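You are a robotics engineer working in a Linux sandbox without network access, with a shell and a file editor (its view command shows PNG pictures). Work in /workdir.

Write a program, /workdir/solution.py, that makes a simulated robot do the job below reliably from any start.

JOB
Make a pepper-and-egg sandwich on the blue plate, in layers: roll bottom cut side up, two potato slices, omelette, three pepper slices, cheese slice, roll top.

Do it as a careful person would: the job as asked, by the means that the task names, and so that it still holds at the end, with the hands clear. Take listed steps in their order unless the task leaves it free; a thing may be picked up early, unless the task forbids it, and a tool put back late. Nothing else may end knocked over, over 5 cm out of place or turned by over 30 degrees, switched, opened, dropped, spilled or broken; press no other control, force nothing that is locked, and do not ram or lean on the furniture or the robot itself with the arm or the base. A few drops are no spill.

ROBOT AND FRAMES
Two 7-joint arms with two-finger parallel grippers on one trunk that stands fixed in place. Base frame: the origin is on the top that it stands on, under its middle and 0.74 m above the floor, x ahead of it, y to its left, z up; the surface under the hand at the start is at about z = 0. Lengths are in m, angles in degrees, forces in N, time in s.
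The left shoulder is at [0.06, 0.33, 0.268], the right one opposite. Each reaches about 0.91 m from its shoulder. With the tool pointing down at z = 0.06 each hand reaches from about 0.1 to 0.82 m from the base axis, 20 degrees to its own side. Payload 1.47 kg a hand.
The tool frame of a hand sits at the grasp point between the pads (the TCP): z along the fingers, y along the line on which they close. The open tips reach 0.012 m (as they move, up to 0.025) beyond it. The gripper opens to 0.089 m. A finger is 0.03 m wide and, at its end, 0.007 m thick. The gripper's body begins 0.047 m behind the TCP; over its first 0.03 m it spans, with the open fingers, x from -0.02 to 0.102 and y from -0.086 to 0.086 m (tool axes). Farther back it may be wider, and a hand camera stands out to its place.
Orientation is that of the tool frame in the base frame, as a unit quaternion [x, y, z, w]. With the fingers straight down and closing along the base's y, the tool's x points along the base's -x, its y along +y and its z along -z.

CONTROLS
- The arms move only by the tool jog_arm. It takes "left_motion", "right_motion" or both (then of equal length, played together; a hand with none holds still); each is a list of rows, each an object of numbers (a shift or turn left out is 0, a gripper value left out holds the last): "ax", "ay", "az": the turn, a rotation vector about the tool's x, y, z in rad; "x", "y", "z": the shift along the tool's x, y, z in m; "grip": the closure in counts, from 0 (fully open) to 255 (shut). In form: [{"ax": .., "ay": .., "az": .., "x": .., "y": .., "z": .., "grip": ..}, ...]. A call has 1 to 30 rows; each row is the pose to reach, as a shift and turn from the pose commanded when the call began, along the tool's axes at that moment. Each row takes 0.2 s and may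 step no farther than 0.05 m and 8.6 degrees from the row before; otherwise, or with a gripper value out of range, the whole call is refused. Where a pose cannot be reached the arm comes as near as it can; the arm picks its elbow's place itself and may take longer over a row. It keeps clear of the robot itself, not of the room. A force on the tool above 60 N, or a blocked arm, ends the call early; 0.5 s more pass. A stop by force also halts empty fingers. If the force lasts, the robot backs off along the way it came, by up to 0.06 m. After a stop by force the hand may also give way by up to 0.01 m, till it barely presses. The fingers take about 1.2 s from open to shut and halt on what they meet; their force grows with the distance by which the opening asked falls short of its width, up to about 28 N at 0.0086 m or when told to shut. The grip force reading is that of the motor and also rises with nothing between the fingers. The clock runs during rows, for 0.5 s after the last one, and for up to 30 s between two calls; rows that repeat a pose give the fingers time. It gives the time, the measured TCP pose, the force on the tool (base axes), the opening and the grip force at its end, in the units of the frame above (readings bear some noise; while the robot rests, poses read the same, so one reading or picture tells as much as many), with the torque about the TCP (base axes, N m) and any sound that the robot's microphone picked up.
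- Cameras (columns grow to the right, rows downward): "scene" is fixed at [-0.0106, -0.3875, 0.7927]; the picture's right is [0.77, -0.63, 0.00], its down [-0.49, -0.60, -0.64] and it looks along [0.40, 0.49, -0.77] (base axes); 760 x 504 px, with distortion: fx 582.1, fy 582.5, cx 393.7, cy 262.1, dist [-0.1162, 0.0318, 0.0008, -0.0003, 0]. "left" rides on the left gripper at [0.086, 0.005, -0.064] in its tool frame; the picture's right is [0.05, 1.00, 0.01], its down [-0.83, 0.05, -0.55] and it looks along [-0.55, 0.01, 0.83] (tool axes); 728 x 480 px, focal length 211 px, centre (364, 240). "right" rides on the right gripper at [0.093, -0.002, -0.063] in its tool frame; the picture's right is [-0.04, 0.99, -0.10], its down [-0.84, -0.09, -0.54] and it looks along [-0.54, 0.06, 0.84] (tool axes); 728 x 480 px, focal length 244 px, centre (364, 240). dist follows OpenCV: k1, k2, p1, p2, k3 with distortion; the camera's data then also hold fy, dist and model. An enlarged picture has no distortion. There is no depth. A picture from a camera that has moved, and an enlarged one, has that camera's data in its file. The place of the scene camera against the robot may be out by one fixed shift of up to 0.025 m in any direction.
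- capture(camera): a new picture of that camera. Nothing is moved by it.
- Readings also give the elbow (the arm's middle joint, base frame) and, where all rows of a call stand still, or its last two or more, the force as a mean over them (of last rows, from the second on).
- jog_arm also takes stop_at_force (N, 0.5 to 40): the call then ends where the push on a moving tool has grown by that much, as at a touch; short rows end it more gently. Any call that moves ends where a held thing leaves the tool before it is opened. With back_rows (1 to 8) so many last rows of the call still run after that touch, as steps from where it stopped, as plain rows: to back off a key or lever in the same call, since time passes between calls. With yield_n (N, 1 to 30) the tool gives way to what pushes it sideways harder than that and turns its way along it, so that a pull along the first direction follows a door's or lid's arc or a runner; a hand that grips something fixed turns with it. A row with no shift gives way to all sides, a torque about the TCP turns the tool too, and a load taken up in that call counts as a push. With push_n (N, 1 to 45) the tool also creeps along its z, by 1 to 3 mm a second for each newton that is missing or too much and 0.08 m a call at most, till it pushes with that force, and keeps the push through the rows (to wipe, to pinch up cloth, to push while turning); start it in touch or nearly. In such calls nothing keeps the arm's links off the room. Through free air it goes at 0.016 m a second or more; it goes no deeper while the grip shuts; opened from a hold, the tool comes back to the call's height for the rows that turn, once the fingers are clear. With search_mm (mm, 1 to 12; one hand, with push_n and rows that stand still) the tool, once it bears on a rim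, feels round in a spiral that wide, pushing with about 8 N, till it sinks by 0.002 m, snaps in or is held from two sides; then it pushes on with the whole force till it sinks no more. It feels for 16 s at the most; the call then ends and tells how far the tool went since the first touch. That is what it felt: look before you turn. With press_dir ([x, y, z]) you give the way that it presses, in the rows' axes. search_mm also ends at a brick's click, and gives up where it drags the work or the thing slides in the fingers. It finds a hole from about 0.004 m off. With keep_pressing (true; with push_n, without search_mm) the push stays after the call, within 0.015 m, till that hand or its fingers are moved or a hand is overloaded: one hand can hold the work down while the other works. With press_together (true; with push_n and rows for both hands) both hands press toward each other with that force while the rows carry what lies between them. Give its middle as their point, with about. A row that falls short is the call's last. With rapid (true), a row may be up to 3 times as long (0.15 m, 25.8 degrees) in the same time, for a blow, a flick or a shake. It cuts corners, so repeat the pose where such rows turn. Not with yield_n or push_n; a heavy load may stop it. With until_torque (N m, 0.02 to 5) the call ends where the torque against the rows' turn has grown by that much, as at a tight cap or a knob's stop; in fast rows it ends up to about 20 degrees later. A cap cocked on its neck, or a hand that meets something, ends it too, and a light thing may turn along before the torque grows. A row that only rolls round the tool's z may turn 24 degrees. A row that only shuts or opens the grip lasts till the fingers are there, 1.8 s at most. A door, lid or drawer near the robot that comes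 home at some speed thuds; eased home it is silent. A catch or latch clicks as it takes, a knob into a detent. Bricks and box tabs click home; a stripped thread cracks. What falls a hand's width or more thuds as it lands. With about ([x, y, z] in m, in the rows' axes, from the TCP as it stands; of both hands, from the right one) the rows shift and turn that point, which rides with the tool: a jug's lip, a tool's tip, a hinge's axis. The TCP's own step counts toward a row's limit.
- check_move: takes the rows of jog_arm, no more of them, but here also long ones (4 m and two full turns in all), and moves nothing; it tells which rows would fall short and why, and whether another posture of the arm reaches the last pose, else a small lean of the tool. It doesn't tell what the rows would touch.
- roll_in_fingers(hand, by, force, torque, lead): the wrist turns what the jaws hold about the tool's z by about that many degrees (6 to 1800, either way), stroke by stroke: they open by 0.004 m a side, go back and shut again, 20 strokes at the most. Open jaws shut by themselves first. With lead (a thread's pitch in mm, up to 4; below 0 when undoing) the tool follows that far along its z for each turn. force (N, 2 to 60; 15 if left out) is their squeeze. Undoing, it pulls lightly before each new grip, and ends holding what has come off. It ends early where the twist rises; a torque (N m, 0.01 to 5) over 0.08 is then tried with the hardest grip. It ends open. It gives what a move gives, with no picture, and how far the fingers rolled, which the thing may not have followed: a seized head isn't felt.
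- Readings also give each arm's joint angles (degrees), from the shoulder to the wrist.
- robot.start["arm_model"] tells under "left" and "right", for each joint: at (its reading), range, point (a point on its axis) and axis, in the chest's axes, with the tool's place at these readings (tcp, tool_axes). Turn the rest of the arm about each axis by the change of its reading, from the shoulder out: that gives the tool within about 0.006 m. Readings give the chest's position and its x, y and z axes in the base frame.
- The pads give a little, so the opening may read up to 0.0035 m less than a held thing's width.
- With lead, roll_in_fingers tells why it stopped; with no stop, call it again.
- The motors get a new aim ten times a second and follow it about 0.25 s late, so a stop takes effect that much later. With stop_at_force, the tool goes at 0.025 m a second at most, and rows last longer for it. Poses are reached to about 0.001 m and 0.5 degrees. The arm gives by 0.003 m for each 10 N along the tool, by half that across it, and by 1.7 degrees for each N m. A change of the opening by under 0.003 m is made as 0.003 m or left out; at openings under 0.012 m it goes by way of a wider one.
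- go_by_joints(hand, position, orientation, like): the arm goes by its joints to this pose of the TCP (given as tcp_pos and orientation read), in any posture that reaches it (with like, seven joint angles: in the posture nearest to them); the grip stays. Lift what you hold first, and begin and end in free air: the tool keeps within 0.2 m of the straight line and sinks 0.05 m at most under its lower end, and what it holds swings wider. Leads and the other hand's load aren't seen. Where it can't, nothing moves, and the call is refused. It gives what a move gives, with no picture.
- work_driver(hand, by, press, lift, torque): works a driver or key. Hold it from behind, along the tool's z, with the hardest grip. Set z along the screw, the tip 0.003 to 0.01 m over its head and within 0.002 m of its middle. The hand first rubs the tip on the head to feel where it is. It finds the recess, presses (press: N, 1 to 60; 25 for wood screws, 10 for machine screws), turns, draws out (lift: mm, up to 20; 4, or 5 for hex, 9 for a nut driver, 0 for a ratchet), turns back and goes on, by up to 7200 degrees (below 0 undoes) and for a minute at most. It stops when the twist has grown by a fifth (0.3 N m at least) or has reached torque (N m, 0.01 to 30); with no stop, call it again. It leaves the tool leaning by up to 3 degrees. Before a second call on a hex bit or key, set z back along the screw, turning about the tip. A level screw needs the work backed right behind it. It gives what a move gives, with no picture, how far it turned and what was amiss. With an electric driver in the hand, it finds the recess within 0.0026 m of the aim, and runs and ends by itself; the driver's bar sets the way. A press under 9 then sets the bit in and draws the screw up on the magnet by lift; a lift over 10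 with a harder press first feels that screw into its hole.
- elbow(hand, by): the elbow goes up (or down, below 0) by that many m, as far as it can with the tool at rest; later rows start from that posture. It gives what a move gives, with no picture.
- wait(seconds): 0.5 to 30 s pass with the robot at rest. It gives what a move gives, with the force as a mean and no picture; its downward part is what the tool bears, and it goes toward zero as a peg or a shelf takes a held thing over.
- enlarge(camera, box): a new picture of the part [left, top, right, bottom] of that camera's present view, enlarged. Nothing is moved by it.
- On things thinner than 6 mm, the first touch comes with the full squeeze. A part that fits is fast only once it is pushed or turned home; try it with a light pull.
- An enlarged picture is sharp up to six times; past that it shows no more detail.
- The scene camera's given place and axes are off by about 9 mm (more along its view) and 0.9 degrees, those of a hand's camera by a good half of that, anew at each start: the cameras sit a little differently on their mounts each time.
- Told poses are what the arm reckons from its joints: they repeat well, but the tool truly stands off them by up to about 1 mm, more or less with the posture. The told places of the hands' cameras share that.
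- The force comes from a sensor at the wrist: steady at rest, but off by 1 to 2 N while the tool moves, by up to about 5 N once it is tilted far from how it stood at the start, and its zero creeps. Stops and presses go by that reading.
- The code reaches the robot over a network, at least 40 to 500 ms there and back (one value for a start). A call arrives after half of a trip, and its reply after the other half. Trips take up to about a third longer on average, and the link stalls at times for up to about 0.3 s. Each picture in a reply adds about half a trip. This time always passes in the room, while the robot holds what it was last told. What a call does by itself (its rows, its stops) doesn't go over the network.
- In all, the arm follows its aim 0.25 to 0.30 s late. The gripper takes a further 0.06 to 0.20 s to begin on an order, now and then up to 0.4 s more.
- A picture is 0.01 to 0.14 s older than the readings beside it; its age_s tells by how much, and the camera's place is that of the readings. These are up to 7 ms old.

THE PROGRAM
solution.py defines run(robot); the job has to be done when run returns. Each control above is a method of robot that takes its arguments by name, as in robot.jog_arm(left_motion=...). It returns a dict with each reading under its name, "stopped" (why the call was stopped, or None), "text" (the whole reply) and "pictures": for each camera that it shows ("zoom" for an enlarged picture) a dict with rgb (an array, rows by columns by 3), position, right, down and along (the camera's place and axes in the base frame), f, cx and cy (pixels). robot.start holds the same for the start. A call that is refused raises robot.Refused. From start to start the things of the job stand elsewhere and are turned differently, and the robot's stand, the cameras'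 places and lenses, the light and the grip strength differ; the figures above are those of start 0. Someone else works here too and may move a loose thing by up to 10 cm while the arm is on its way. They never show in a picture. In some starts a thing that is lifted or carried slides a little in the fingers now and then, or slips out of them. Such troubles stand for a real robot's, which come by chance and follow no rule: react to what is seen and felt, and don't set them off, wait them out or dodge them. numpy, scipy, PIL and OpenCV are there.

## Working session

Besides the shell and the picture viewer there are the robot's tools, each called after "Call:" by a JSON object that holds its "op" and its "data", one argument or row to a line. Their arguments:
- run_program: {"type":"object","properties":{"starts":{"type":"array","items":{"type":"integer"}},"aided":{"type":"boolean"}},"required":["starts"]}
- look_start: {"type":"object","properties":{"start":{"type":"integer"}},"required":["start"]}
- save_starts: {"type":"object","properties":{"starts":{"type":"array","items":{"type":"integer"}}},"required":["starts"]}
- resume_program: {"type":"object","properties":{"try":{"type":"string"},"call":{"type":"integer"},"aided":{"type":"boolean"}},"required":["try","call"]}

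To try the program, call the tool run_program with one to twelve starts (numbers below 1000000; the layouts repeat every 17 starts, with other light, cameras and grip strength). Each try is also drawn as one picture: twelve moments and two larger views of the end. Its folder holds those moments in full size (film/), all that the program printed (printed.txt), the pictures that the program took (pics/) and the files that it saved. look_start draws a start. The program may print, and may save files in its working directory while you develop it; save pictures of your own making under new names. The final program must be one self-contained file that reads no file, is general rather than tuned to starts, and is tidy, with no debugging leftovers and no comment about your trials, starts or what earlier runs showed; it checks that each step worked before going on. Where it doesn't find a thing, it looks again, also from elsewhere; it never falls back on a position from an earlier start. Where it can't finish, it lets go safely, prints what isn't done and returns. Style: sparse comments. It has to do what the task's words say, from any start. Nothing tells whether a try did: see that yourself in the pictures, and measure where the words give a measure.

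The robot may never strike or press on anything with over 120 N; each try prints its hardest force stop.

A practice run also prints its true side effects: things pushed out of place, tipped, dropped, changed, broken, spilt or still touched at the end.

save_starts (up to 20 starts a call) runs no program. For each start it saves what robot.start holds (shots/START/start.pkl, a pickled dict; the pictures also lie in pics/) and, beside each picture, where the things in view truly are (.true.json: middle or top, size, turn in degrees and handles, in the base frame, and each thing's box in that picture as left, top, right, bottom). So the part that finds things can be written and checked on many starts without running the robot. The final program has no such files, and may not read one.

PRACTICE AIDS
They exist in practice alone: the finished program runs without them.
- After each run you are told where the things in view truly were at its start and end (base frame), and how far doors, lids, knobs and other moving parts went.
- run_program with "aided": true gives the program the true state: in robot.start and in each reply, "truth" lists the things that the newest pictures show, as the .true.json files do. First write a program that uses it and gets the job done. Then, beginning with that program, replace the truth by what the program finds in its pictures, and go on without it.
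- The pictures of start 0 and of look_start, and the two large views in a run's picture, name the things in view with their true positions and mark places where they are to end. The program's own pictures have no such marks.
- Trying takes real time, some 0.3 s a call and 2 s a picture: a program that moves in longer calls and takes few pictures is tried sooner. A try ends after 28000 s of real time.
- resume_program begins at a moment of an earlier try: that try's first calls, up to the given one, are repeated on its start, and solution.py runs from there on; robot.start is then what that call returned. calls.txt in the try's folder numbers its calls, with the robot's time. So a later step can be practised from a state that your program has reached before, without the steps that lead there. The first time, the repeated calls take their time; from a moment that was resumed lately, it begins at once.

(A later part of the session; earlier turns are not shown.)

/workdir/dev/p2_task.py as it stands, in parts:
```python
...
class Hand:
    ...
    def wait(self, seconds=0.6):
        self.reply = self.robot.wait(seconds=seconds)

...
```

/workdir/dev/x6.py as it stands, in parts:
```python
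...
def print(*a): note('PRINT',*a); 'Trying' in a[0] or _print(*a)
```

```bash
cd /workdir; ls runs | tail -30; ls runs/035_start73421; cat runs/035_start73421/printed.txt; wc -l runs/035_start73421/calls.txt; cmp solution.py dev/final_033.txt && echo same
```

```text
031_start62
031_start63
031_start66
032_start60
032_start61
032_start65
032_start67
032_start68
033_start100
033_start101
033_start102
033_start103
033_start104
033_start105
033_start106
033_start107
033_start108
033_start109
034_start64
034_start65
035_start110
035_start111
035_start112
035_start113
035_start114
035_start115
035_start116
035_start480266
035_start5017
035_start73421
calls.txt
film
film.png
pics
printed.txt
solution.py
Trying again: the pepper slice slipped out of the fingers.
Trying again: the roll top slipped out of the fingers.
285 runs/035_start73421/calls.txt
same
```

```bash
cd /workdir; cat dev/p2_task.py
```

```text
# ---------------------------------------------------------------- moving

class Setback(Exception):
    """A step did not work, but may on another go."""


class NotSeen(Exception):
    """A thing was not found from anywhere."""


POSTS = np.array([[0.06, 0.33], [0.06, -0.33], [0.03, 0.0]])  # the arms' columns and the mast between them
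FAR_LIMIT = 0.6                                               # the hand's camera stays short of the wall
TRAVEL_HEIGHT = 0.15
FINGER_WIDTH, FINGER_THICKNESS = 0.03, 0.0075
UNDERSIDE = np.array([[x, y, -0.047] for x in (-0.02, 0.02, 0.06, 0.102) for y in (-0.07, -0.035, 0, 0.035, 0.07)])


def downward(yaw, pitch=0.0):
    return turn(yaw) @ DOWNWARD @ turn(pitch, "y")


def above(pos, height):
    return np.r_[pos[:2], max(pos[2], height)]


class Hand:
    def __init__(self, robot, side):
        self.robot, self.side, self.reply = robot, side, robot.start
        self.sign = 1 if side == "left" else -1
        self.shoulder = np.array([0.06, 0.33 * self.sign])
        self.asked, self.home = self.opening, (self.pos, self.rot)
        picture = robot.capture(camera=side)["pictures"][side]
        axes = Rotation.from_matrix(np.c_[picture["right"], picture["down"], picture["along"]]).as_matrix()
        self.told = Mount(self.rot.T @ (picture["position"] - self.pos), self.rot.T @ axes)
        self.mount = replace(self.told)

    def read(self, name):
        return np.array(self.reply[f"{self.side}_{name}"], float)

    @property
    def pos(self):
        return self.read("tcp_pos")

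    @property
    def rot(self):
        return Rotation.from_quat(self.read("orientation")).as_matrix()

    @property
    def opening(self):
        return float(self.read("gripper_width"))

    @property
    def squeeze(self):
        return float(self.read("gripper_force"))

    @property
    def holds(self):
        return self.asked < OPEN and (self.squeeze > 1.2 or self.opening > self.asked + 0.8 * MM)

    def look(self):
        picture = self.robot.capture(camera=self.side)["pictures"][self.side]
        rot = np.c_[picture["right"], picture["down"], picture["along"]] @ self.told.rot.T
        return View(picture, self.mount, picture["position"] - rot @ self.told.pos, rot, self.opening)

    def ease(self, pos):
        """How far a place lies inside the ring that this hand reaches from above."""
        radius = np.linalg.norm(pos[:2] - self.shoulder)
        return min(radius - 0.2, 0.71 - radius, 0.06)

    def bearing(self, pos):
        dx, dy = pos[:2] - self.shoulder
        return np.degrees(np.arctan2(dy, dx))

    def wrist(self, pos, rot):
        """About where the last joint stands in that pose, with the elbow up."""
        yaw = np.degrees(np.arctan2(-rot[1, 0], -rot[0, 0]))
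        return self.sign * (yaw - self.bearing(pos)) % 360 - 180

    def awkwardness(self, pos, rot):
        wrist, camera = self.wrist(pos, rot), (pos + 0.12 * rot[:, 0])[:2]
        return (abs(wrist + 70) / 180 + max(abs(wrist) - 160, 0) / 10 + 100 * max(camera[0] - FAR_LIMIT, 0)
                + 60 * max(0.16 - np.linalg.norm(POSTS - camera, axis=1).min(), 0))

    def way(self, pos, rot, heading=None):
        """A way that turns as the wrist allows: the pose at each share of it, and its whole turn.
        It is straight, or curves so as to end along a heading."""
        start, start_rot = self.pos, self.rot
        joint = self.read("joint angles")[6]
        wrist = joint + wrap(self.wrist(start, start_rot) - joint, 360)
        goal = (self.wrist(pos, rot) + 200) % 360 - 200
        yaw = self.bearing(pos) - self.bearing(start) + self.sign * (goal - wrist)
        lean = Rotation.from_matrix((turn(yaw) @ start_rot).T @ rot).as_rotvec()
        late = np.zeros(3) if heading is None else heading * ((pos - start) @ heading)

        def pose(share):
            early = share if heading is None else share * (2 - share)
            return (start + early * (pos - start - late) + share ** 2 * late,
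                    turn(early * yaw) @ start_rot @ spin(early * lean))

        return pose, abs(yaw) + np.degrees(np.linalg.norm(lean))

    def row(self, pos, rot):
        values = *(self.rot.T @ (pos - self.pos)), *Rotation.from_matrix(self.rot.T @ rot).as_rotvec()
        return dict(zip(("x", "y", "z", "ax", "ay", "az"), map(float, values)))

    def is_at(self, pos, rot):
        return np.linalg.norm(pos - self.pos) < 0.008 and Rotation.from_matrix(self.rot.T @ rot).magnitude() < 0.05

    def reaches(self, places, rot):
        pose, _ = self.way(places[0], rot)
        rows = [self.row(*pose(share)) for share in (0.25, 0.5, 0.75)] + [self.row(pos, rot) for pos in places]
        return "fall short" not in self.robot.check_move(**{f"{self.side}_motion": rows})["text"]

    def jog(self, rows, **options):
        try:
            self.reply = self.robot.jog_arm(**{f"{self.side}_motion": rows}, **options)
        except self.robot.Refused as refusal:
            raise Setback(f"a move was refused ({refusal})") from refusal
        return not self.reply["stopped"]

    def wait(self, seconds=0.6):
        self.reply = self.robot.wait(seconds=seconds)

    def glide(self, pos, rot=None, step=0.04, heading=None, **options):
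        """Goes to a pose. False if it was stopped."""
        pos = np.array(pos, float)
        pose, degrees = self.way(pos, self.rot if rot is None else rot, heading)
        rows = max(np.linalg.norm(pos - self.pos) / step, degrees / 7.5) * (1 if heading is None else 1.3)
        if options:
            shares = np.linspace(0, 1, int(rows) + 2)[1:]
        else:
            shares = (1 - np.cos(np.linspace(0, np.pi, int(rows * np.pi / 2) + 3)[1:])) / 2
        for part in np.array_split(shares, np.ceil(len(shares) / 30)):
            if not self.jog([self.row(*pose(share)) for share in part], **options):
                return False
            if not self.is_at(*pose(part[-1])):
                raise Setback(f"the {self.side} hand does not reach {pos.round(3)}")
        return True

    def move(self, pos, rot=None, step=0.04):
        if not self.glide(pos, rot, step):
            raise Setback(f"the {self.side} hand was {self.reply['stopped']}")

    def raise_elbow(self):
        if abs(self.read("joint angles")[2]) > 25:
            try:
                self.reply = self.robot.elbow(hand=self.side, by=0.3)
            except self.robot.Refused:
                pass

    def rise(self):
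        if self.pos[2] < TRAVEL_HEIGHT - 0.02:
            self.move(above(self.pos, TRAVEL_HEIGHT - 0.01), step=0.025)

    def travel(self, pos, rot):
        """Takes the empty hand to a pose by way of free air."""
        self.rise()
        self.raise_elbow()
        try:
            self.move(above(pos, TRAVEL_HEIGHT), rot)
        except Setback:
            self.raise_elbow()
            self.move(above(pos, TRAVEL_HEIGHT), rot)
        self.raise_elbow()
        if pos[2] < TRAVEL_HEIGHT:
            self.move(pos, rot)

    def park(self):
        pos, rot = np.array([0.33, 0.54 * self.sign, 0.27]), downward(110 * self.sign)
        if not self.is_at(pos, rot):
            self.travel(pos, rot)

    def feel(self, pos, force=2.0, step=1.5 * MM):
        """Creeps toward a place; tells whether it touched something. An early touch has to be felt twice."""
        for _ in range(2):
            if self.glide(pos, step=step, stop_at_force=force):
                return False
            if np.linalg.norm(pos - self.pos) < 0.009:
                break
        return True

    def free_side(self):
        """With one finger resting on something: on which side of the tool's y the other one is."""
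        torque = self.read("torque")
        self.move(self.pos + self.rot[:, 2] * MM)
        side = 1 if (self.read("torque") - torque) @ self.rot[:, 0] > 0 else -1
        self.move(self.pos - self.rot[:, 2] * MM)
        return side

    def set_opening(self, opening):
        self.asked = min(opening, OPEN)
        if not self.jog([{"grip": float(255 * (1 - self.asked / OPEN))}] * 3):
            self.wait(1.0)

    def pinch(self, opening):
        """Closes in one go, since jaws that halt just short of the opening asked drive on hard; then eases off."""
        self.set_opening(opening)
        if not self.holds:
            self.set_opening(opening - 3.5 * MM)
        if self.opening > self.asked + 2.8 * MM:
            self.set_opening(self.opening - 2.1 * MM)
        return self.holds


# ---------------------------------------------------------------- the job

# Each part in its order: what it is, and where it goes along the roll, counted away from the griddle.
PARTS = ((BOTTOM, 0), (POTATO, 0.036), (POTATO, -0.036), (OMELETTE, 0), (PEPPER, 0.036), (PEPPER, 0),
         (PEPPER, -0.036), (CHEESE, 0), (LID, 0))
WANTED = Counter([PLATE, GRIDDLE, *(kind for kind, _ in PARTS)])
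WORK_AREA = ((0.09, 0.68), (-0.52, 0.47))
SURVEY = (((0.39, 0.12, 0.30), 0, 22), ((0.37, 0.0, 0.27), 90, 0),
          ((0.37, 0.13, 0.27), 170, 12), ((0.36, 0.20, 0.22), 255, 10))  # for the left hand; mirrored for the right
SURE = 0.55
FLOOR = 4 * MM  # of the plate, over its foot
RIMS = {GRIDDLE: 4 * MM, PLATE: 15 * MM}
PINCH = {BOTTOM: 14.3 * MM, POTATO: 3.8 * MM, OMELETTE: 4.1 * MM, PEPPER: 4.1 * MM, CHEESE: 3.2 * MM,
         LID: 13.7 * MM}  # how far under its seen width the jaws are sent
GRIP_ANGLES = {POTATO: {0: 0, 90: 4 * MM, 25: 6 * MM, -25: 6 * MM, 55: 8 * MM, -55: 8 * MM},
               PEPPER: {0: 0, 90: 7 * MM}}  # each with the room that it has to win


@dataclass
class Grip:
    merit: float
    manner: tuple
    foot: np.ndarray  # on the thing's underside, midway between the fingers
    rot: np.ndarray
    width: float
    opening: float

    def tcp(self, rot, height, opening):
        """Where the TCP is when the finger tips stand that high over the thing's underside."""
        up = -self.rot[:, 2]
        return self.foot + up * (height + abs(rot[:, 0] @ up) * FINGER_WIDTH / 2) - rot[:, 2] * tip_reach(opening)


def excludes(known, find):
    """Whether a find is a known thing over again, or would lie within it."""
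    if (known.kind in RIMS) != (find.kind in RIMS) or not known.covers(find.pos):
        return False
    alike = 0.7 < find.size[1] / known.size[1] < 1.4 and 0.7 < find.size[0] / known.size[0] < 1.4
    return alike and find.covers(known.pos) or known.foot - 0.01 < find.pos[2] < known.top


class Cook:
    def __init__(self, robot):
        self.hands = [Hand(robot, "right"), Hand(robot, "left")]
        self.hand = self.hands[0]
        self.things = []
        self.laid = {}
        self.plate = None
        self.board = 0.0
        self.onward = np.array([0.0, 1.0, 0.0])
        self.tried = Counter()
        self.doubts = 0

    @property
    def stack(self):
        return [self.laid[part] for part in sorted(self.laid)]

    @property
    def top_layer(self):
        return [thing for thing in self.stack if thing.kind is self.stack[-1].kind]

    def known(self, kind):
        return [thing for thing in self.things if thing.kind is kind]

    def use(self, hand):
        for other in self.hands:
            if other is not hand:
                other.park()
        self.hand = hand

    def hands_for(self, pos):
        return sorted(self.hands, key=lambda hand: -hand.ease(pos) - 0.01 * hand.sign * pos[1]
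                      - 0.001 * (hand is self.hand))

    # -------- finding things

    def survey_views(self, shift):
        views = []
        for hand in self.hands:
            self.use(hand)
            hand.park()
            for pos, yaw, pitch in SURVEY:
                hand.travel((pos + np.array(shift)) * [1, hand.sign, 1], downward(yaw * hand.sign, pitch))
                views.append(hand.look())
        return views

    def calibrate(self, views):
        """Finds the plate, and from it how the cameras truly sit."""
        mounts = [hand.mount for hand in self.hands]
        for view in views[::len(SURVEY)]:
            for hand in self.hands:
                hand.mount.pos, hand.mount.rot = hand.told.pos, hand.told.rot
            plate = Plan([view], 0.02, WORK_AREA).guesses(PLATE, 1)[0]
            fit([plate], views, [slack((20, 20, 15))], (15, 15, 10, 8, 5, 3, 2, 1, 1), mounts)
            if sum(support(plate, [view])[0] < SURE for view in views) <= 1:
                self.board = plate.foot
                return True
        return False

    def first_survey(self):
        for shift in ((0, 0, 0), (-0.04, 0.02, 0.02), (0.04, -0.04, 0)):
            views = self.survey_views(shift)
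            if self.calibrate(views):
                self.update(views, WORK_AREA)
                things = [thing for thing in self.things if thing.kind is not GRIDDLE]
                fit(things, views, [free_slack(thing) for thing in things], (3, 2, 1.5, 1, 1),
                    [hand.mount for hand in self.hands])
                for griddle, plate in zip(self.known(GRIDDLE), self.known(PLATE)):
                    self.onward = plate.pos - griddle.pos
                return
        raise NotSeen("no blue plate is to be seen")

    def unhidden(self, views, height):
        """The views without those layers of the sandwich that may hide a thing at that height."""
        return [view.without([thing for thing in self.stack if thing.top > height + 3 * MM]) for view in views]

    def is_gone(self, thing, views, least=0.8):
        """Whether near views show enough of the thing's place, and not the thing."""
        views = self.unhidden([view for view in views if np.linalg.norm(view.pos - thing.pos) < 0.33], thing.peak)
        return (support(thing, views)[1] > least
                and refit(thing, views, slack((2, 2, 1), yaw=2, size=0.005), (2, 1.5, 1))[0] < SURE - 0.15)

    def fallen(self, kind, views, area):
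        """Candidates that lean on the sandwich or on a rim, as (belief, thing)."""
        if kind is PEPPER:
            known = [thing for thing in self.things + self.stack if thing.kind is kind]
            guesses = red_lumps([view.without(known) for view in views], [*area, (self.board, self.board + 0.085)])
        else:
            plan = Plan(views, (self.board + self.level(kind)) / 2 + 0.012, area)
            guesses = [replace(guess, rot=guess.rot @ turn(pitch, "y"))
                       for guess in plan.guesses(kind, 8) for pitch in (-25, 25)
                       if self.plate.distance([guess.pos])[0] < 0.04]
        for guess in guesses:
            clear = self.unhidden(views, guess.peak)
            for _ in range(2):
                score, guess = refit(replace(guess, size=np.array(kind.size)), clear,
                                     slack((12, 12, 12), (30, 20), 20, 0.025), (10, 7, 5, 3, 2, 1.5, 1))
            yield score - 0.04, guess.unrolled() if kind is PEPPER else guess

    def add_finds(self, kinds, views, area, sure=SURE):
        found = []
        for kind in kinds:
            heights = [self.board + height for height in {CHEESE: (0.024, 0), PLATE: (0,)}.get(kind, (0.002,))]
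< truncated lines 350-412 >
...g in self.things:
            self.things.remove(thing)
        self.let_go()
        self.look_around(place)
        raise Setback(f"the {thing.kind.name} {why}")

    # -------- picking

    def room(self, thing, points):
        """The least distance from the points to what stands round the thing; if in it, the taller the worse."""
        room = 1.0
        for other in self.things + self.stack:
            low = points[points[:, 2] < other.top - 3 * MM]
            if other is not thing and len(low):
                distance = other.distance(low)
                if other.kind in RIMS and other.covers(thing.pos):
                    distance = -distance - RIMS[other.kind]
                room = min(room, distance.min() if distance.min() > 0 else (low[:, 2].min() - other.top) / 3)
        return room

    def plan_grip(self, thing):
        finger = np.array([[x * FINGER_WIDTH / 2, y, 0] for x in (-1, 0, 1) for y in (0, FINGER_THICKNESS)])
        grips = []
        for angle, cost in GRIP_ANGLES.get(thing.kind, {0: 0}).items():
            rot = thing.rot @ downward(angle)
            width = 2 * np.max(thing.ring() @ turn(angle)[:2, 1])
            if thing.kind is PEPPER and angle:
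                width -= 1.1 * MM  # its ends taper
            for shift in (0, -0.009, 0.009):
                foot = thing.pos + rot @ [shift, 0, thing.size[2] / 2]
                rooms = np.array([self.room(thing, foot + side * (finger + [0, width / 2, 0]) @ rot.T)
                                  for side in (-1, 1)])
                gaps = np.clip(rooms / 2, 2.5 * MM, (7, 3.5)[self.tried.total() // 2 % 2] * MM)
                merit = (min(*rooms, 12 * MM, 3 * rooms.min() - 7 * MM) - cost - 0.3 * abs(shift)
                         - 2.5 * MM * self.tried[angle, shift] ** 2)
                grips.append(Grip(merit, (angle, shift), foot + rot[:, 1] * (gaps[1] - gaps[0]) / 2, rot,
                                  width, width + gaps.sum()))
        return max(grips, key=lambda grip: grip.merit)

    def clashes(self, pos, rot):
        """Whether the gripper's body would meet something in that pose."""
        points = pos + UNDERSIDE @ rot.T
        return any(np.any((thing.distance(points) < 0.008) & (points[:, 2] < thing.top + 4 * MM))
                   for thing in self.things + self.stack)

    def choose_hand(self, grip):
        """Takes a hand that can make the grip; returns the tool's turn against it."""
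        twists = [turn(flip) @ turn(lean, "y") for flip in (0, 180) for lean in range(-20, 31, 10)]
        for hand in self.hands_for(grip.foot):
            self.use(hand)
            hand.rise()
            hand.raise_elbow()
            for twist in sorted(twists, key=lambda twist: slant(twist) / 8 + max(slant(grip.rot @ twist) - 30, 0) / 4
                                + hand.awkwardness(grip.foot, grip.rot @ twist)):
                rot = grip.rot @ twist
                hover, pos = (grip.tcp(rot, height, grip.opening) for height in (0.05, 0))
                if not self.clashes(pos, rot) and hand.reaches([above(hover, TRAVEL_HEIGHT), hover, pos], rot):
                    return twist
        raise Setback(f"no hand reaches {grip.foot.round(3)}")

    def confirm(self, thing, sure):
        """Measures the thing anew from close by, unless the sandwich hides it."""
        views = self.unhidden([self.hand.look()], thing.peak)
        if support(thing, views)[1] < 0.4:
            return thing
        score, seen = refit(thing, views, slack((4, 4, 0.7), (0.5, 0.5), 4, 0.02), (3, 2, 1.5, 1))
        if score < sure or np.linalg.norm(seen.pos - thing.pos) > 0.007:
            self.lose(thing, thing.pos, "is no longer where it was seen")
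        return seen

    def clear_height(self, thing):
        """How far over the thing's underside open fingers are clear of it and of the sandwich beside it."""
        return max([thing.size[2]] + [other.top - thing.foot + 0.05 * np.sin(np.radians(thing.tilt))
                                      for other in self.stack if other.distance([thing.pos])[0] < 0.06])

    def nudge(self, thing, grip):
        """Pushes or drags the thing away from the ledge that a finger has come down on."""
        hand, across = self.hand, self.hand.rot[:, 1] * [1, 1, 0]
        rooms = {side: self.room(thing, grip.foot[None] + side * across * (grip.opening / 2 + FINGER_THICKNESS))
                 for side in (-1, 1)}
        side = max(rooms, key=rooms.get) if min(rooms.values()) < 5 * MM else hand.free_side()
        clear = (grip.opening - grip.width) / 2 + FINGER_THICKNESS + 1.5 * MM
        if rooms[side] > clear + 0.01 or not self.plate.covers(thing.pos):
            hand.feel(hand.pos + side * across * clear + UP * 0.5 * MM, 3.0, 3 * MM)
            hand.feel(hand.pos - UP * 4 * MM)
            hand.feel(hand.pos + side * across * 0.012 - UP * MM, 6.0, 3 * MM)

    def pick(self, thing):
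        """Grips the thing; returns its pose in the tool's frame."""
        grip = self.plan_grip(thing)
        self.tried[grip.manner] += 1
        twist = self.choose_hand(grip)
        hand, height, rot = self.hand, thing.size[2], grip.rot @ twist
        clear = self.clear_height(thing)
        hand.travel(grip.tcp(rot, max(height + 0.04, clear + 0.015), OPEN), rot)
        seen = self.confirm(thing, SURE - 0.1)
        change = seen.rot @ thing.rot.T
        grip = replace(grip, foot=seen.pos + change @ (grip.foot - thing.pos), rot=change @ grip.rot,
                       width=grip.width * np.sqrt(seen.size[1] / thing.size[1]))
        thing.pos, thing.rot = seen.pos, seen.rot

        rot, up = grip.rot @ twist, thing.rot[:, 2]
        closed = grip.width - PINCH[thing.kind] + 2.5 * MM
        if thing.kind is CHEESE:
            hand.set_opening(0.025)
            hand.move(grip.tcp(rot, clear + 0.008, 0.025), rot, 0.02)
            if not hand.feel(grip.tcp(rot, -2 * MM, 0.025)):
                self.lose(thing, thing.pos, "is not felt where it was seen")
            error = up * ((hand.pos - grip.tcp(rot, height, 0.025)) @ up)
            grip.foot, thing.pos = grip.foot + error, thing.pos + error
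            hand.move(hand.pos + up * 0.003)
            hand.set_opening(grip.opening)
            touched = hand.feel(grip.tcp(rot, 0, closed))
        else:
            hand.set_opening(grip.opening)
            hand.move(grip.tcp(rot, clear + 0.006, grip.opening), rot, 0.02)
            touched = hand.feel(grip.tcp(rot, -3.5 * MM, grip.opening), step=2 * MM)
        short = (hand.pos - grip.tcp(rot, 0, grip.opening)) @ up
        if short > 0.3 * height + 0.5 * MM + 1.5 * MM * self.tried.total():
            self.nudge(thing, grip)
            self.lose(thing, thing.pos, "has something in the fingers' way")
        spare = 0.6 * MM if thing.kind in (CHEESE, LID) or short > 4 * MM else 2 * MM
        if touched:
            hand.move(hand.pos + up * (tip_reach(closed) - tip_reach(grip.opening) + spare))
        elif thing.kind is not CHEESE:
            hand.move(grip.tcp(rot, spare, closed))
        self.confirm(thing, SURE - 0.25)
        if not hand.pinch(grip.width - PINCH[thing.kind]):
            hand.set_opening(grip.opening)
            self.lose(thing, thing.pos, "was not caught")
        self.things.remove(thing)
        return replace(thing, pos=hand.rot.T @ (thing.pos - hand.pos) * [1, 0, 1], rot=hand.rot.T @ thing.rot)

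    # -------- placing

    def in_hand(self, held):
        return replace(held, pos=self.hand.pos + self.hand.rot @ held.pos, rot=self.hand.rot @ held.rot)

    def carry(self, held, pos, rot, step, heading=None):
        for _ in range(3):
            arrived = self.hand.glide(pos, rot, step, heading)
            if not (arrived and self.hand.holds):
                self.hand.wait()
            if not self.hand.holds:
                self.lose(held, self.hand.pos, "slipped out of the fingers")
            if arrived:
                return
        raise Setback(f"the {held.kind.name} cannot be carried on")

    def level(self, kind):
        return max([thing.top for thing in self.stack if thing.kind is not kind] + [self.plate.foot + FLOOR])

    def target(self, thing, part):
        """Where that part is to lie: over the roll's axis, spaced from what is already there of its layer.
        A slice that stands on edge is to lean so that it tips over."""
        base = self.laid.get(0, self.plate)
        axis = base.rot[:, 0] * (1 if base.rot[:, 0] @ self.onward > 0 else -1)
        drifts = [(other.pos - base.pos) @ axis - PARTS[index][1]
                  for index, other in self.laid.items() if other.kind is thing.kind]
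        along = PARTS[part][1] + np.mean(drifts or 0)
        pos = np.r_[(base.pos + along * axis)[:2], self.level(thing.kind) + thing.size[2] / 2]
        rot = turn(base.yaw + 90 * (thing.kind is PEPPER)) @ turn(35 * (thing.size[2] > thing.size[1]), "x")
        return replace(thing, pos=pos, rot=rot)

    def lies_well(self, thing, target):
        leeway = min(1 + 0.2 * self.tried.total(), 2)
        return (np.linalg.norm(thing.pos - target.pos) < 0.007 * leeway and max(thing.tilt, target.tilt) < 6
                and (thing.kind is POTATO or abs(wrap(thing.yaw - target.yaw)) < 9 * leeway))

    def tool_pose(self, held, target):
        """The handier of the tool's two poses that lay the thing there."""
        rot = target.rot @ held.rot.T
        if held.kind is POTATO:  # any turn will do, so the fingers keep to the roll's sides
            rot = turn(wrap(target.yaw - np.degrees(np.arctan2(rot[1, 0], rot[0, 0])))) @ rot
        rot = min((rot, turn(180) @ rot), key=lambda option: self.hand.awkwardness(target.pos, option))
        return target.pos - rot @ held.pos, rot

    def bring(self, held, pos, rot):
        """Carries the thing over a place, clear of all that stands about, and along the sandwich at the end."""
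        thing = self.in_hand(held)
        height = self.hand.pos[2] - thing.to_base(thing.corners(SLAB))[:, 2].min() + 0.018 + max(
            self.board + 0.025, *(other.peak for other in self.things + self.stack))
        if self.hand.pos[2] < height - 0.004:
            self.carry(held, above(self.hand.pos, height), None, 0.015)
        if not self.hand.is_at(above(pos, self.hand.pos[2]), rot):
            self.carry(held, above(pos, self.hand.pos[2]), rot, 0.04, turn(self.plate.yaw)[:, 0])

    def lay(self, held, pos, rot):
        """Sets the thing down by touch and lets go; returns where it was left."""
        hand = self.hand
        self.bring(held, pos, rot)
        self.carry(held, pos + UP * 0.009, rot, 0.01)
        hand.feel(pos - UP * 0.007, 1.8, 1.2 * MM)
        thing = self.in_hand(held)
        hand.glide(hand.pos + UP * 0.6 * MM)
        hand.set_opening(max(hand.opening, held.size[1]) + 0.008)
        hand.move(hand.pos - hand.rot[:, 2] * 0.065, step=0.015)
        hand.set_opening(OPEN)
        return thing

    def place(self, held, target):
        """Brings the thing lengthwise over the plate, sees that the plate is still there, and lays it.
        If it comes off the sandwich, the hand goes aside instead to see that the layer under it is in order."""
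        hand, origin = self.hand, (self.hand.pos, self.hand.rot)
        pos, rot = self.tool_pose(held, target)
        halt, watched = self.tool_pose(held, replace(target, rot=turn(self.plate.yaw))), [self.plate]
        if self.top_layer and self.plate.covers(self.in_hand(held).pos):
            halt = max((pos + side * 0.075 * self.plate.rot[:, 1] for side in (-1, 1)),
                       key=lambda place: 20 * hand.ease(place) - hand.awkwardness(place, rot) + 2 * place[0]), rot
            watched += self.top_layer
        try:
            self.bring(held, *halt)
            views = [hand.look().without([self.in_hand(held)])]
            if self.doubts < 2 and any(self.is_gone(thing, views, 0.4) for thing in watched):
                self.doubts += 1
                raise Setback("the sandwich is not as it was left")
            return self.lay(held, pos, rot)
        except Setback:
            if hand.holds:
                self.things.append(self.lay(held, *origin))
                self.look_around(target.pos)
            raise

    def check(self, thing, target):
        """Looks how the thing has come to lie; returns it if that will do."""
        if abs(thing.pos[2] - target.pos[2]) > 6.5 * MM:
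            self.lose(thing, target.pos, "did not touch down at the height expected")
        thing = lying(thing.kind, np.r_[thing.pos[:2], target.pos[2]], thing.yaw, thing.size)
        score, thing = refit(thing, [self.hand.look()], slack((5, 5, 1), (1, 1), 5, 0.005),
                             shifts=np.array([0, -0.12, 0.12]) * thing.size[0])
        if score < SURE - 0.15:
            self.lose(thing, target.pos, "is not seen where it was laid")
        if not self.lies_well(thing, target):
            self.lose(thing, target.pos, "lies askew")
        return thing

    def choose_thing(self, part):
        """One that already lies on the plate, else the one with the most room round it."""
        self.find(PLATE)
        things = self.find(PARTS[part][0])
        nearest = min(things, key=lambda thing: np.linalg.norm(thing.pos - self.target(thing, part).pos))
        if self.plate.covers(nearest.pos):
            return nearest
        return max(things, key=lambda thing: self.plan_grip(thing).merit)

    def add(self, part):
        thing = self.choose_thing(part)
        target = self.target(thing, part)
        if self.lies_well(thing, target):
            self.things.remove(thing)
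        else:
            thing = self.check(self.place(self.pick(thing), target), target)
        self.laid[part] = thing
        self.tried.clear()
        self.doubts = 0

    def to_do(self):
        return [part for part in range(len(PARTS)) if part not in self.laid]

    def build(self):
        setbacks = Counter()
        while self.to_do():
            part = self.to_do()[0]
            try:
                if self.plate is None:
                    self.first_survey()
                self.add(part)
            except Setback as setback:
                setbacks[part] += 1
                self.let_go()
                if setbacks[part] == 10:
                    raise
                print(f"Trying again: {setback}.")

    def withdraw(self):
        for hand in sorted(self.hands, key=lambda hand: hand is not self.hand):
            hand.move(above(hand.pos, 0.25))
            hand.travel(*hand.home)


def run(robot):
    cook = Cook(robot)
    try:
        cook.build()
    except (Setback, NotSeen) as trouble:
        print(f"Not finished: {trouble}. Still to be laid: {', '.join(PARTS[part][0].name for part in cook.to_do())}.")
    try:
        cook.withdraw()
    except Setback as trouble:
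        print(f"The hands are not back at their resting places: {trouble}.")
```

```bash
cd /workdir; tail -75 runs/035_start73421/calls.txt | cut -c1-220; ls runs/035_start73421/pics | tail -20; cat dev/p3_dev.py; cat dev/mk.sh
```

```text
211 396.3 s capture
212 397.4 s elbow
213 397.6 s check_move
214 397.7 s check_move
215 398.7 s elbow
216 403.0 s jog_arm
217 404.1 s elbow
218 405.6 s jog_arm
219 405.7 s capture
220 408.1 s jog_arm
221 409.4 s jog_arm
222 411.8 s jog_arm
223 412.9 s jog_arm
224 414.9 s jog_arm
225 417.0 s jog_arm
226 417.2 s capture
227 419.0 s jog_arm
228 421.0 s jog_arm
229 424.3 s jog_arm
230 424.5 s capture
231 425.8 s jog_arm
232 428.9 s jog_arm
233 430.0 s jog_arm
234 431.5 s jog_arm
235 433.8 s jog_arm
236 435.6 s jog_arm
237 435.8 s capture
238 436.9 s elbow
239 442.2 s jog_arm
240 443.3 s elbow
241 443.4 s check_move
242 446.9 s jog_arm
243 448.4 s jog_arm
244 448.6 s capture
245 450.3 s jog_arm
246 451.8 s jog_arm
247 456.4 s jog_arm
248 457.5 s jog_arm
249 457.7 s capture
250 460.4 s jog_arm
251 461.5 s jog_arm
252 462.8 s wait
253 465.1 s jog_arm
254 467.1 s jog_arm
255 473.2 s jog_arm
256 473.4 s capture
257 477.4 s jog_arm
258 477.5 s capture
259 481.5 s jog_arm
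260 481.6 s capture
261 483.2 s check_move
262 485.0 s jog_arm
263 486.5 s jog_arm
264 486.7 s capture
265 488.5 s jog_arm
266 489.9 s jog_arm
267 494.1 s jog_arm
268 495.2 s jog_arm
269 495.4 s capture
270 497.9 s jog_arm
271 500.5 s jog_arm
272 504.2 s jog_arm
273 504.4 s capture
274 505.7 s jog_arm
275 508.9 s jog_arm
276 509.9 s jog_arm
277 511.7 s jog_arm
278 514.0 s jog_arm
279 515.9 s jog_arm
280 516.0 s capture
281 517.8 s jog_arm
282 518.8 s elbow
283 524.0 s jog_arm
284 525.1 s jog_arm
285 530.8 s jog_arm
277_right.json
277_right.png
285_left.json
285_left.png
290_left.json
290_left.png
298_left.json
298_left.png
300_left.json
300_left.png
302_left.json
302_left.png
306_left.json
306_left.png
312_left.json
312_left.png
316_left.json
316_left.png
323_left.json
323_left.png


# ---- dev logging
import pickle, sys
LOG=[]; TRUTH=[]; TXT=[]
def note(*a): TXT.append(' '.join(map(str,a)))
def mm(v): return '['+' '.join(f'{x*1000:.1f}' for x in v)+']'
TN={'pepper slice':'roasted pepper slice','blue plate':'blue oval plate','griddle':'black griddle'}
def err(t):
    c=[u for u in TRUTH if u['name']==TN.get(t.kind.name,t.kind.name)]
    s=f'{t.kind.name} {mm(t.pos)} y{t.yaw:.0f} t{t.tilt:.0f} s{mm(t.size[:2])}'
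    if not c: return s
    u=min(c,key=lambda u:np.linalg.norm(u['centre']-t.pos))
    return s+f" ERR {mm(t.pos-u['centre'])} y{wrap(t.yaw-u['yaw']):.0f} t{t.tilt-u['tilt']:.0f}"
_look=Hand.look
def look(self):
    class Rb:
        def capture(_,camera):
            r=robot.capture(camera=camera); p=dict(r['pictures'][camera]); p['rgb']=cv2.imencode('.png',p['rgb'])[1]
            TRUTH[:]=[t for t in r.get('truth',[]) if 'size' in t]
            LOG.append(dict(tag=tag,side=camera,pic=p,pos=self.pos,quat=self.read('orientation'),w=self.opening,truth=list(TRUTH),mount=(self.mount.pos,self.mount.rot),fits=[]))
            return r
    tag=sys._getframe(1).f_code.co_name.replace('survey_views','survey')
    robot=self.robot; self.robot=Rb()
    try: v=_look(self)
    finally: self.robot=robot
    v.index=len(LOG)-1
    return v
Hand.look=look
_belief=belief
_refit=refit
def refit(t0,views,*a,**k):
    b,t=_refit(t0,views,*a,**k); who=sys._getframe(1).f_code.co_name
    if who not in('search','update','<listcomp>','<lambda>','<genexpr>') and len(views)==1:
        note(f'  #{views[-1].index} {who} b{b:.2f} v{support(t,views)[1]:.1f} d{mm((t.pos-t0.pos)@t0.rot)}',err(t)); LOG[views[-1].index]['fits'].append((t.kind.name,t.pos,t.rot,t.size))
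    return b,t
def wrapm(cls,name,after):
    f=getattr(cls,name)
    def g(self,*a,**k):
        r=f(self,*a,**k); after(self,r,*a,**k); return r
    setattr(cls,name,g)
def state(h): return f"t{h.reply['time']} {mm(h.pos)} w{h.opening*1000:.1f}/{h.asked*1000:.1f} g{h.squeeze} Fz{h.read('force')[2]}"
wrapm(Hand,'feel',lambda s,r,pos,*a,**k:note('  feel',r,'left',mm(s.pos-pos),state(s)))
wrapm(Hand,'set_opening',lambda s,r,w:sys._getframe(2).f_code.co_name=='pinch' and note('    close',state(s)))
wrapm(Cook,'choose_hand',lambda s,r,g:note(f'GRIP {s.hand.side} {g.manner} merit {g.merit*1000:.1f} gaps {(g.opening-g.width)*1000:.1f} lean {np.degrees(np.arcsin(-r[2,0])):.0f}'))
wrapm(Hand,'pinch',lambda s,r,w,*a:note(f'  pinch {w*1000:.1f}',r,state(s),s.side,s.read('joint angles').round().astype(int)))
wrapm(Hand,'jog',lambda s,r,rows,**k:(not r and not k) and note('  STOP',s.reply['stopped'][:75],state(s)))
wrapm(Cook,'carry',lambda s,r,h,pos,*a,**k:note('  carry',mm(s.hand.pos-pos),state(s.hand)))
wrapm(Hand,'free_side',lambda s,r:note('  free_side',r,state(s)))
def upd(s,r,views,*a,**k):
    note('update',[v.index for v in views])
    TRUTH[:]=sum((LOG[v.index]['truth'] for v in views),[])
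    for t in s.things+s.stack:
        note(f'    b{_belief(t,views):.2f}','S' if t in s.stack else '',err(t))
        for v in views: LOG[v.index]['fits'].append((t.kind.name,t.pos,t.rot,t.size))
wrapm(Cook,'update',upd)
_print=print
def print(*a): note('PRINT',*a); _print(*a)
_run=run
def run(robot):
    try: _run(robot)
    finally:
        pickle.dump(LOG,open('log.pkl','wb')); open('notes.txt','w').write('\n'.join(TXT)+'\n')


_build=Cook.build
def build(self):
    try: _build(self)
    finally:
        note('END'); [note('   S',err(t)) for t in self.stack]
Cook.build=build
cd /workdir/dev; cat p1_vision.py p2_task.py > ../solution.py; [ "$1" = final ] || cat p3_dev.py $1 >> ../solution.py; python3 -m py_compile ../solution.py; rm -rf ../__pycache__
```

```bash
cd /workdir; sed -n 345,415p dev/p2_task.py
```

```text
    def add_finds(self, kinds, views, area, sure=SURE):
        found = []
        for kind in kinds:
            heights = [self.board + height for height in {CHEESE: (0.024, 0), PLATE: (0,)}.get(kind, (0.002,))]
            if self.stack and kind not in RIMS:
                heights.append(self.level(kind))
                found += self.fallen(kind, views, area)
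            for height in heights:
                found += search(kind, self.unhidden(views, height + kind.size[2]), height, area, WANTED[kind] + 6)
        for score, thing in sorted(found, key=lambda pair: -pair[0]):
            if score > sure and thing.kind in self.missing() and all(
                    other in self.stack and other.top < thing.pos[2] and belief(other, views) < score
                    for other in self.things + self.stack if excludes(other, thing)):
                self.things.append(thing)

    def missing(self):
        return WANTED - Counter(thing.kind for thing in self.things + self.stack)

    def update(self, views, area, sure=SURE):
        """Forgets what has left its place, and searches the area for all that is missing."""
        self.things = [thing for thing in self.things if not self.is_gone(thing, views)]
        if PLATE in self.missing():
            self.add_finds([PLATE], views, area)
        for plate in self.known(PLATE):
            for thing in self.stack:
                swing = turn(wrap(plate.yaw - self.plate.yaw))
                thing.pos = np.r_[plate.pos[:2], self.plate.pos[2]] + swing @ (thing.pos - self.plate.pos)
                thing.rot = swing @ thing.rot
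            self.plate = plate
            gone = [thing for thing in self.top_layer if self.is_gone(thing, views)]
            self.add_finds(self.missing(), views, area, sure)
            gone = [thing for thing in gone if not any(
                other.pos[2] > thing.top and other.distance([thing.pos])[0] < 0.02 for other in self.things)]
            self.laid = {part: thing for part, thing in self.laid.items() if thing not in gone}
            self.add_finds({thing.kind for thing in gone}, views, area)

    def look_around(self, place):
        centre = np.r_[np.clip(place[:2], (0.27, -0.42), (0.48, 0.36)), 0.2]
        if self.hand.ease(centre) < 0.02:
            self.use(self.hands_for(centre)[0])
        views = []
        for wrist in (40, 110, 180):
            self.hand.travel(centre, downward(self.hand.bearing(centre) + self.hand.sign * wrist))
            views.append(self.hand.look())
        self.update(views, [(middle - 0.22, middle + 0.22) for middle in place[:2]])

    def find(self, kind):
        """The loose things of a kind; looks again from elsewhere if none is known."""
        for shift, sure in (((0.03, 0.08, -0.03), SURE), ((-0.05, 0.02, -0.04), SURE - 0.08)):
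            if not self.known(kind):
                self.update(self.survey_views(shift), WORK_AREA, sure)
        if not self.known(kind):
            raise NotSeen(f"no {kind.name} is to be seen")
        return self.known(kind)

    def let_go(self):
        """Sets down what the hand still holds, right where it is, and lifts the open hand."""
        hand = self.hand
        if hand.holds:
            hand.feel(np.r_[hand.pos[:2], self.board], step=3 * MM)
            hand.set_opening(hand.opening + 0.02)
        hand.rise()
        if hand.opening < OPEN - 3 * MM:
            hand.set_opening(OPEN)

    def lose(self, thing, place, why):
        if thing in self.things:
            self.things.remove(thing)
        self.let_go()
        self.look_around(place)
```

View /workdir/runs/035_start73421/film.png

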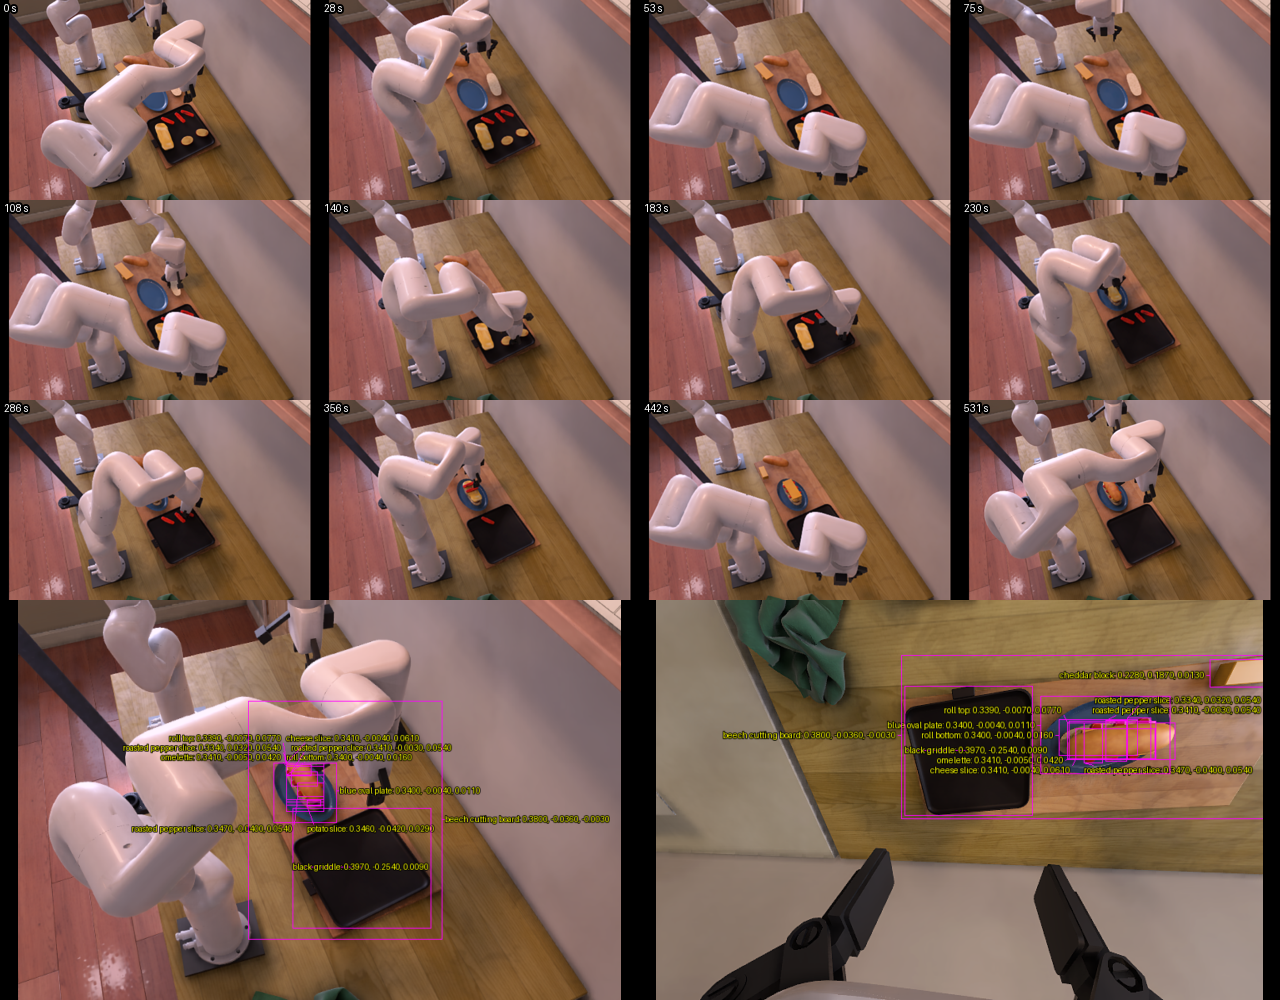

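```bash
cd /workdir; cat > solution.py <<'E'
def run(robot):
    s=robot.start
    print({k:s[k] for k in s if k.startswith('left_') and k[5:] in('tcp_pos','force','torque','gripper_width','gripper_force')}, s.get('stopped'))
    r=robot.wait(seconds=0.6)
    print({k:r[k] for k in r if k.startswith('left_') and k[5:] in('tcp_pos','force','torque','gripper_width','gripper_force')}, r.get('stopped'))
E
for d in runs/033_* runs/035_*; do echo -n "$d: "; tail -17 $d/calls.txt | awk '{if(NR>1)printf "%.1f%s ",$2-p,substr($4,1,1); p=$2}'; echo; done
```

```text
runs/033_start100: 2.7j 2.9j 3.8j 0.3c 1.6j 2.5j 1.2j 1.8j 2.5j 1.9j 0.2c 2.1j 1.1e 5.5j 1.2j 5.9j 
runs/033_start101: 1.3j 2.7j 3.3j 0.2c 1.4j 2.5j 1.1j 1.7j 2.3j 2.1j 0.2c 1.8j 1.0e 4.9j 1.1j 5.7j 
runs/033_start102: 3.0j 3.4j 0.3c 1.8j 2.5j 1.2j 1.8j 2.4j 2.0j 0.4c 1.9j 6.5j 1.2j 1.1e 5.8j 1.6e 
runs/033_start103: 1.9j 2.8j 2.9j 0.0c 1.5j 2.7j 1.0j 1.7j 2.2j 1.6j 0.1c 1.7j 5.2j 1.0e 1.0j 5.6j 
runs/033_start104: 3.4j 0.2c 1.5j 2.7j 1.1j 1.8j 2.3j 1.8j 0.2c 1.9j 1.1e 4.8j 1.5e 1.1j 5.8j 1.1e 
runs/033_start105: 1.9j 1.2j 2.7j 3.3j 0.1c 1.3j 3.1j 1.0j 1.7j 2.3j 1.6j 0.1c 1.8j 4.2j 1.1j 5.7j 
runs/033_start106: 2.0j 2.6j 4.7j 0.1c 1.3j 2.8j 1.0j 1.7j 2.3j 1.7j 0.1c 1.7j 1.0e 5.3j 1.1j 5.6j 
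runs/033_start107: 2.7j 4.5j 0.2c 1.4j 2.4j 1.2j 1.1j 1.7j 2.3j 1.7j 0.2c 1.8j 1.2e 4.1j 1.1j 5.7j 
runs/033_start108: 3.2j 0.1c 1.2j 2.4j 1.0j 1.9j 2.2j 2.0j 0.1c 1.6j 3.9j 1.0j 1.1e 6.0j 6.1j 0.9e 
runs/033_start109: 2.9j 3.7j 0.1c 1.6j 2.8j 1.1j 1.7j 2.3j 1.6j 0.2c 1.8j 4.7j 0.9e 1.1j 1.2e 5.7j 
runs/035_start110: 2.9j 4.7j 0.1c 1.8j 2.6j 1.1j 1.7j 2.3j 1.9j 0.1c 1.8j 1.0e 5.1j 1.1j 5.6j 1.0e 
runs/035_start111: 2.8j 5.9j 0.1c 1.5j 2.6j 1.0j 1.8j 2.2j 1.6j 0.1c 1.6j 0.9e 4.0j 0.9e 1.0j 5.5j 
runs/035_start112: 1.4j 2.9j 2.6j 0.3c 1.7j 2.6j 1.2j 2.0j 2.4j 1.8j 0.2c 1.9j 5.7j 1.1j 1.3e 5.8j 
runs/035_start113: 2.9j 3.3j 0.3c 1.6j 2.6j 1.3j 1.8j 2.5j 1.9j 0.2c 2.1j 1.2e 5.4j 1.3e 1.3j 5.8j 
runs/035_start114: 2.9j 4.5j 0.4c 1.8j 2.8j 1.4j 2.0j 2.6j 2.0j 0.5c 2.2j 1.3e 5.3j 1.3e 1.5j 6.0j 
runs/035_start115: 2.0j 2.7j 3.7j 0.2c 1.4j 2.7j 1.1j 1.7j 2.3j 1.7j 0.2c 1.8j 1.0e 4.5j 1.1j 5.7j 
runs/035_start116: 0.2c 2.7j 2.7j 3.2j 0.2c 1.5j 2.7j 1.2j 1.7j 2.4j 1.7j 0.2c 1.9j 4.4j 1.1j 5.8j 
runs/035_start480266: 2.9j 1.6j 2.9j 3.5j 0.4c 1.7j 2.9j 1.3j 1.9j 2.6j 1.9j 0.4c 2.1j 5.0j 1.3j 5.9j 
runs/035_start5017: 3.2j 0.1c 1.3j 2.6j 1.0j 1.8j 2.2j 1.8j 0.0c 1.7j 1.0e 4.6j 0.9e 0.9j 1.1e 5.6j 
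runs/035_start73421: 2.5j 2.6j 3.7j 0.2c 1.3j 3.2j 1.0j 1.8j 2.3j 1.9j 0.1c 1.8j 1.0e 5.2j 1.1j 5.7j 
```

Call:
{"op": "resume_program", "data": {
  "try": "035_start73421",
  "call": 250
}}

```text
start 73421: the program ran to its end; ended at 462 s after 1 calls; force stops 0; side effects: sub roll top broken; sub roll top is still touched; picture: runs/036_start73421/film.png
truly, at the start (base frame, m): roll bottom middle [0.471, 0.027, 0.011], turned -93.0 degrees; potato slice middle [0.421, -0.306, 0.012], turned 12.0 degrees; potato slice middle [0.504, -0.287, 0.012], turned -14.0 degrees; omelette middle [0.327, -0.256, 0.014], turned -88.0 degrees; roasted pepper slice middle [0.369, -0.179, 0.011], turned -43.0 degrees; roasted pepper slice middle [0.432, -0.179, 0.011], turned -68.0 degrees; roasted pepper slice middle [0.475, -0.165, 0.011], turned 138.0 degrees; cheese slice middle [0.232, 0.188, 0.027], turned 111.0 degrees; roll top middle [0.316, 0.263, 0.016], turned -35.0 degrees; blue oval plate middle [0.34, -0.004, 0.011], turned -79.0 degrees; black griddle middle [0.397, -0.254, 0.009], turned 101.0 degrees; cheddar block middle [0.228, 0.187, 0.013], turned -84.0 degrees; beech cutting board middle [0.38, -0.036, -0.003], turned -82.0 degrees
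truly, at the end (base frame, m): roll bottom middle [0.34, -0.004, 0.016], turned -79.0 degrees; potato slice middle [0.334, 0.032, 0.029], turned 101.0 degrees; potato slice middle [0.346, -0.042, 0.029], turned -78.0 degrees; omelette middle [0.341, -0.005, 0.042], turned -80.0 degrees; roasted pepper slice middle [0.346, -0.04, 0.054], turned 11.0 degrees; roasted pepper slice middle [0.341, -0.003, 0.054], turned 11.0 degrees; roasted pepper slice middle [0.334, 0.032, 0.054], turned -170.0 degrees; cheese slice middle [0.34, -0.004, 0.061], turned 99.0 degrees; roll top middle [0.316, 0.263, 0.016], turned -35.0 degrees; blue oval plate middle [0.34, -0.004, 0.011], turned -79.0 degrees; cheddar block middle [0.228, 0.187, 0.013], turned -84.0 degrees; napkin middle [0.196, -0.581, 0.008], its own corners [[0.242, -0.548, -0.009], [0.296, -0.619, -0.009], [0.199, -0.649, -0.009], [0.104, -0.463, -0.009]], 33% lying open; beech cutting board middle [0.38, -0.036, -0.003], turned -82.0 degrees; black griddle middle [0.397, -0.254, 0.009], turned 101.0 degrees
{'left_tcp_pos': [0.3161, 0.2618, 0.0274], 'left_force': [0.2, 0.2, 0.5], 'left_torque': [-0.05, 0.04, 0.0], 'left_gripper_width': 0.0452, 'left_gripper_force': 4.1} None
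{'left_tcp_pos': [0.3163, 0.2617, 0.0267], 'left_force': [0.2, 0.1, 0.3], 'left_torque': [-0.04, 0.04, 0.01], 'left_gripper_width': 0.0447, 'left_gripper_force': 1.6} None
```

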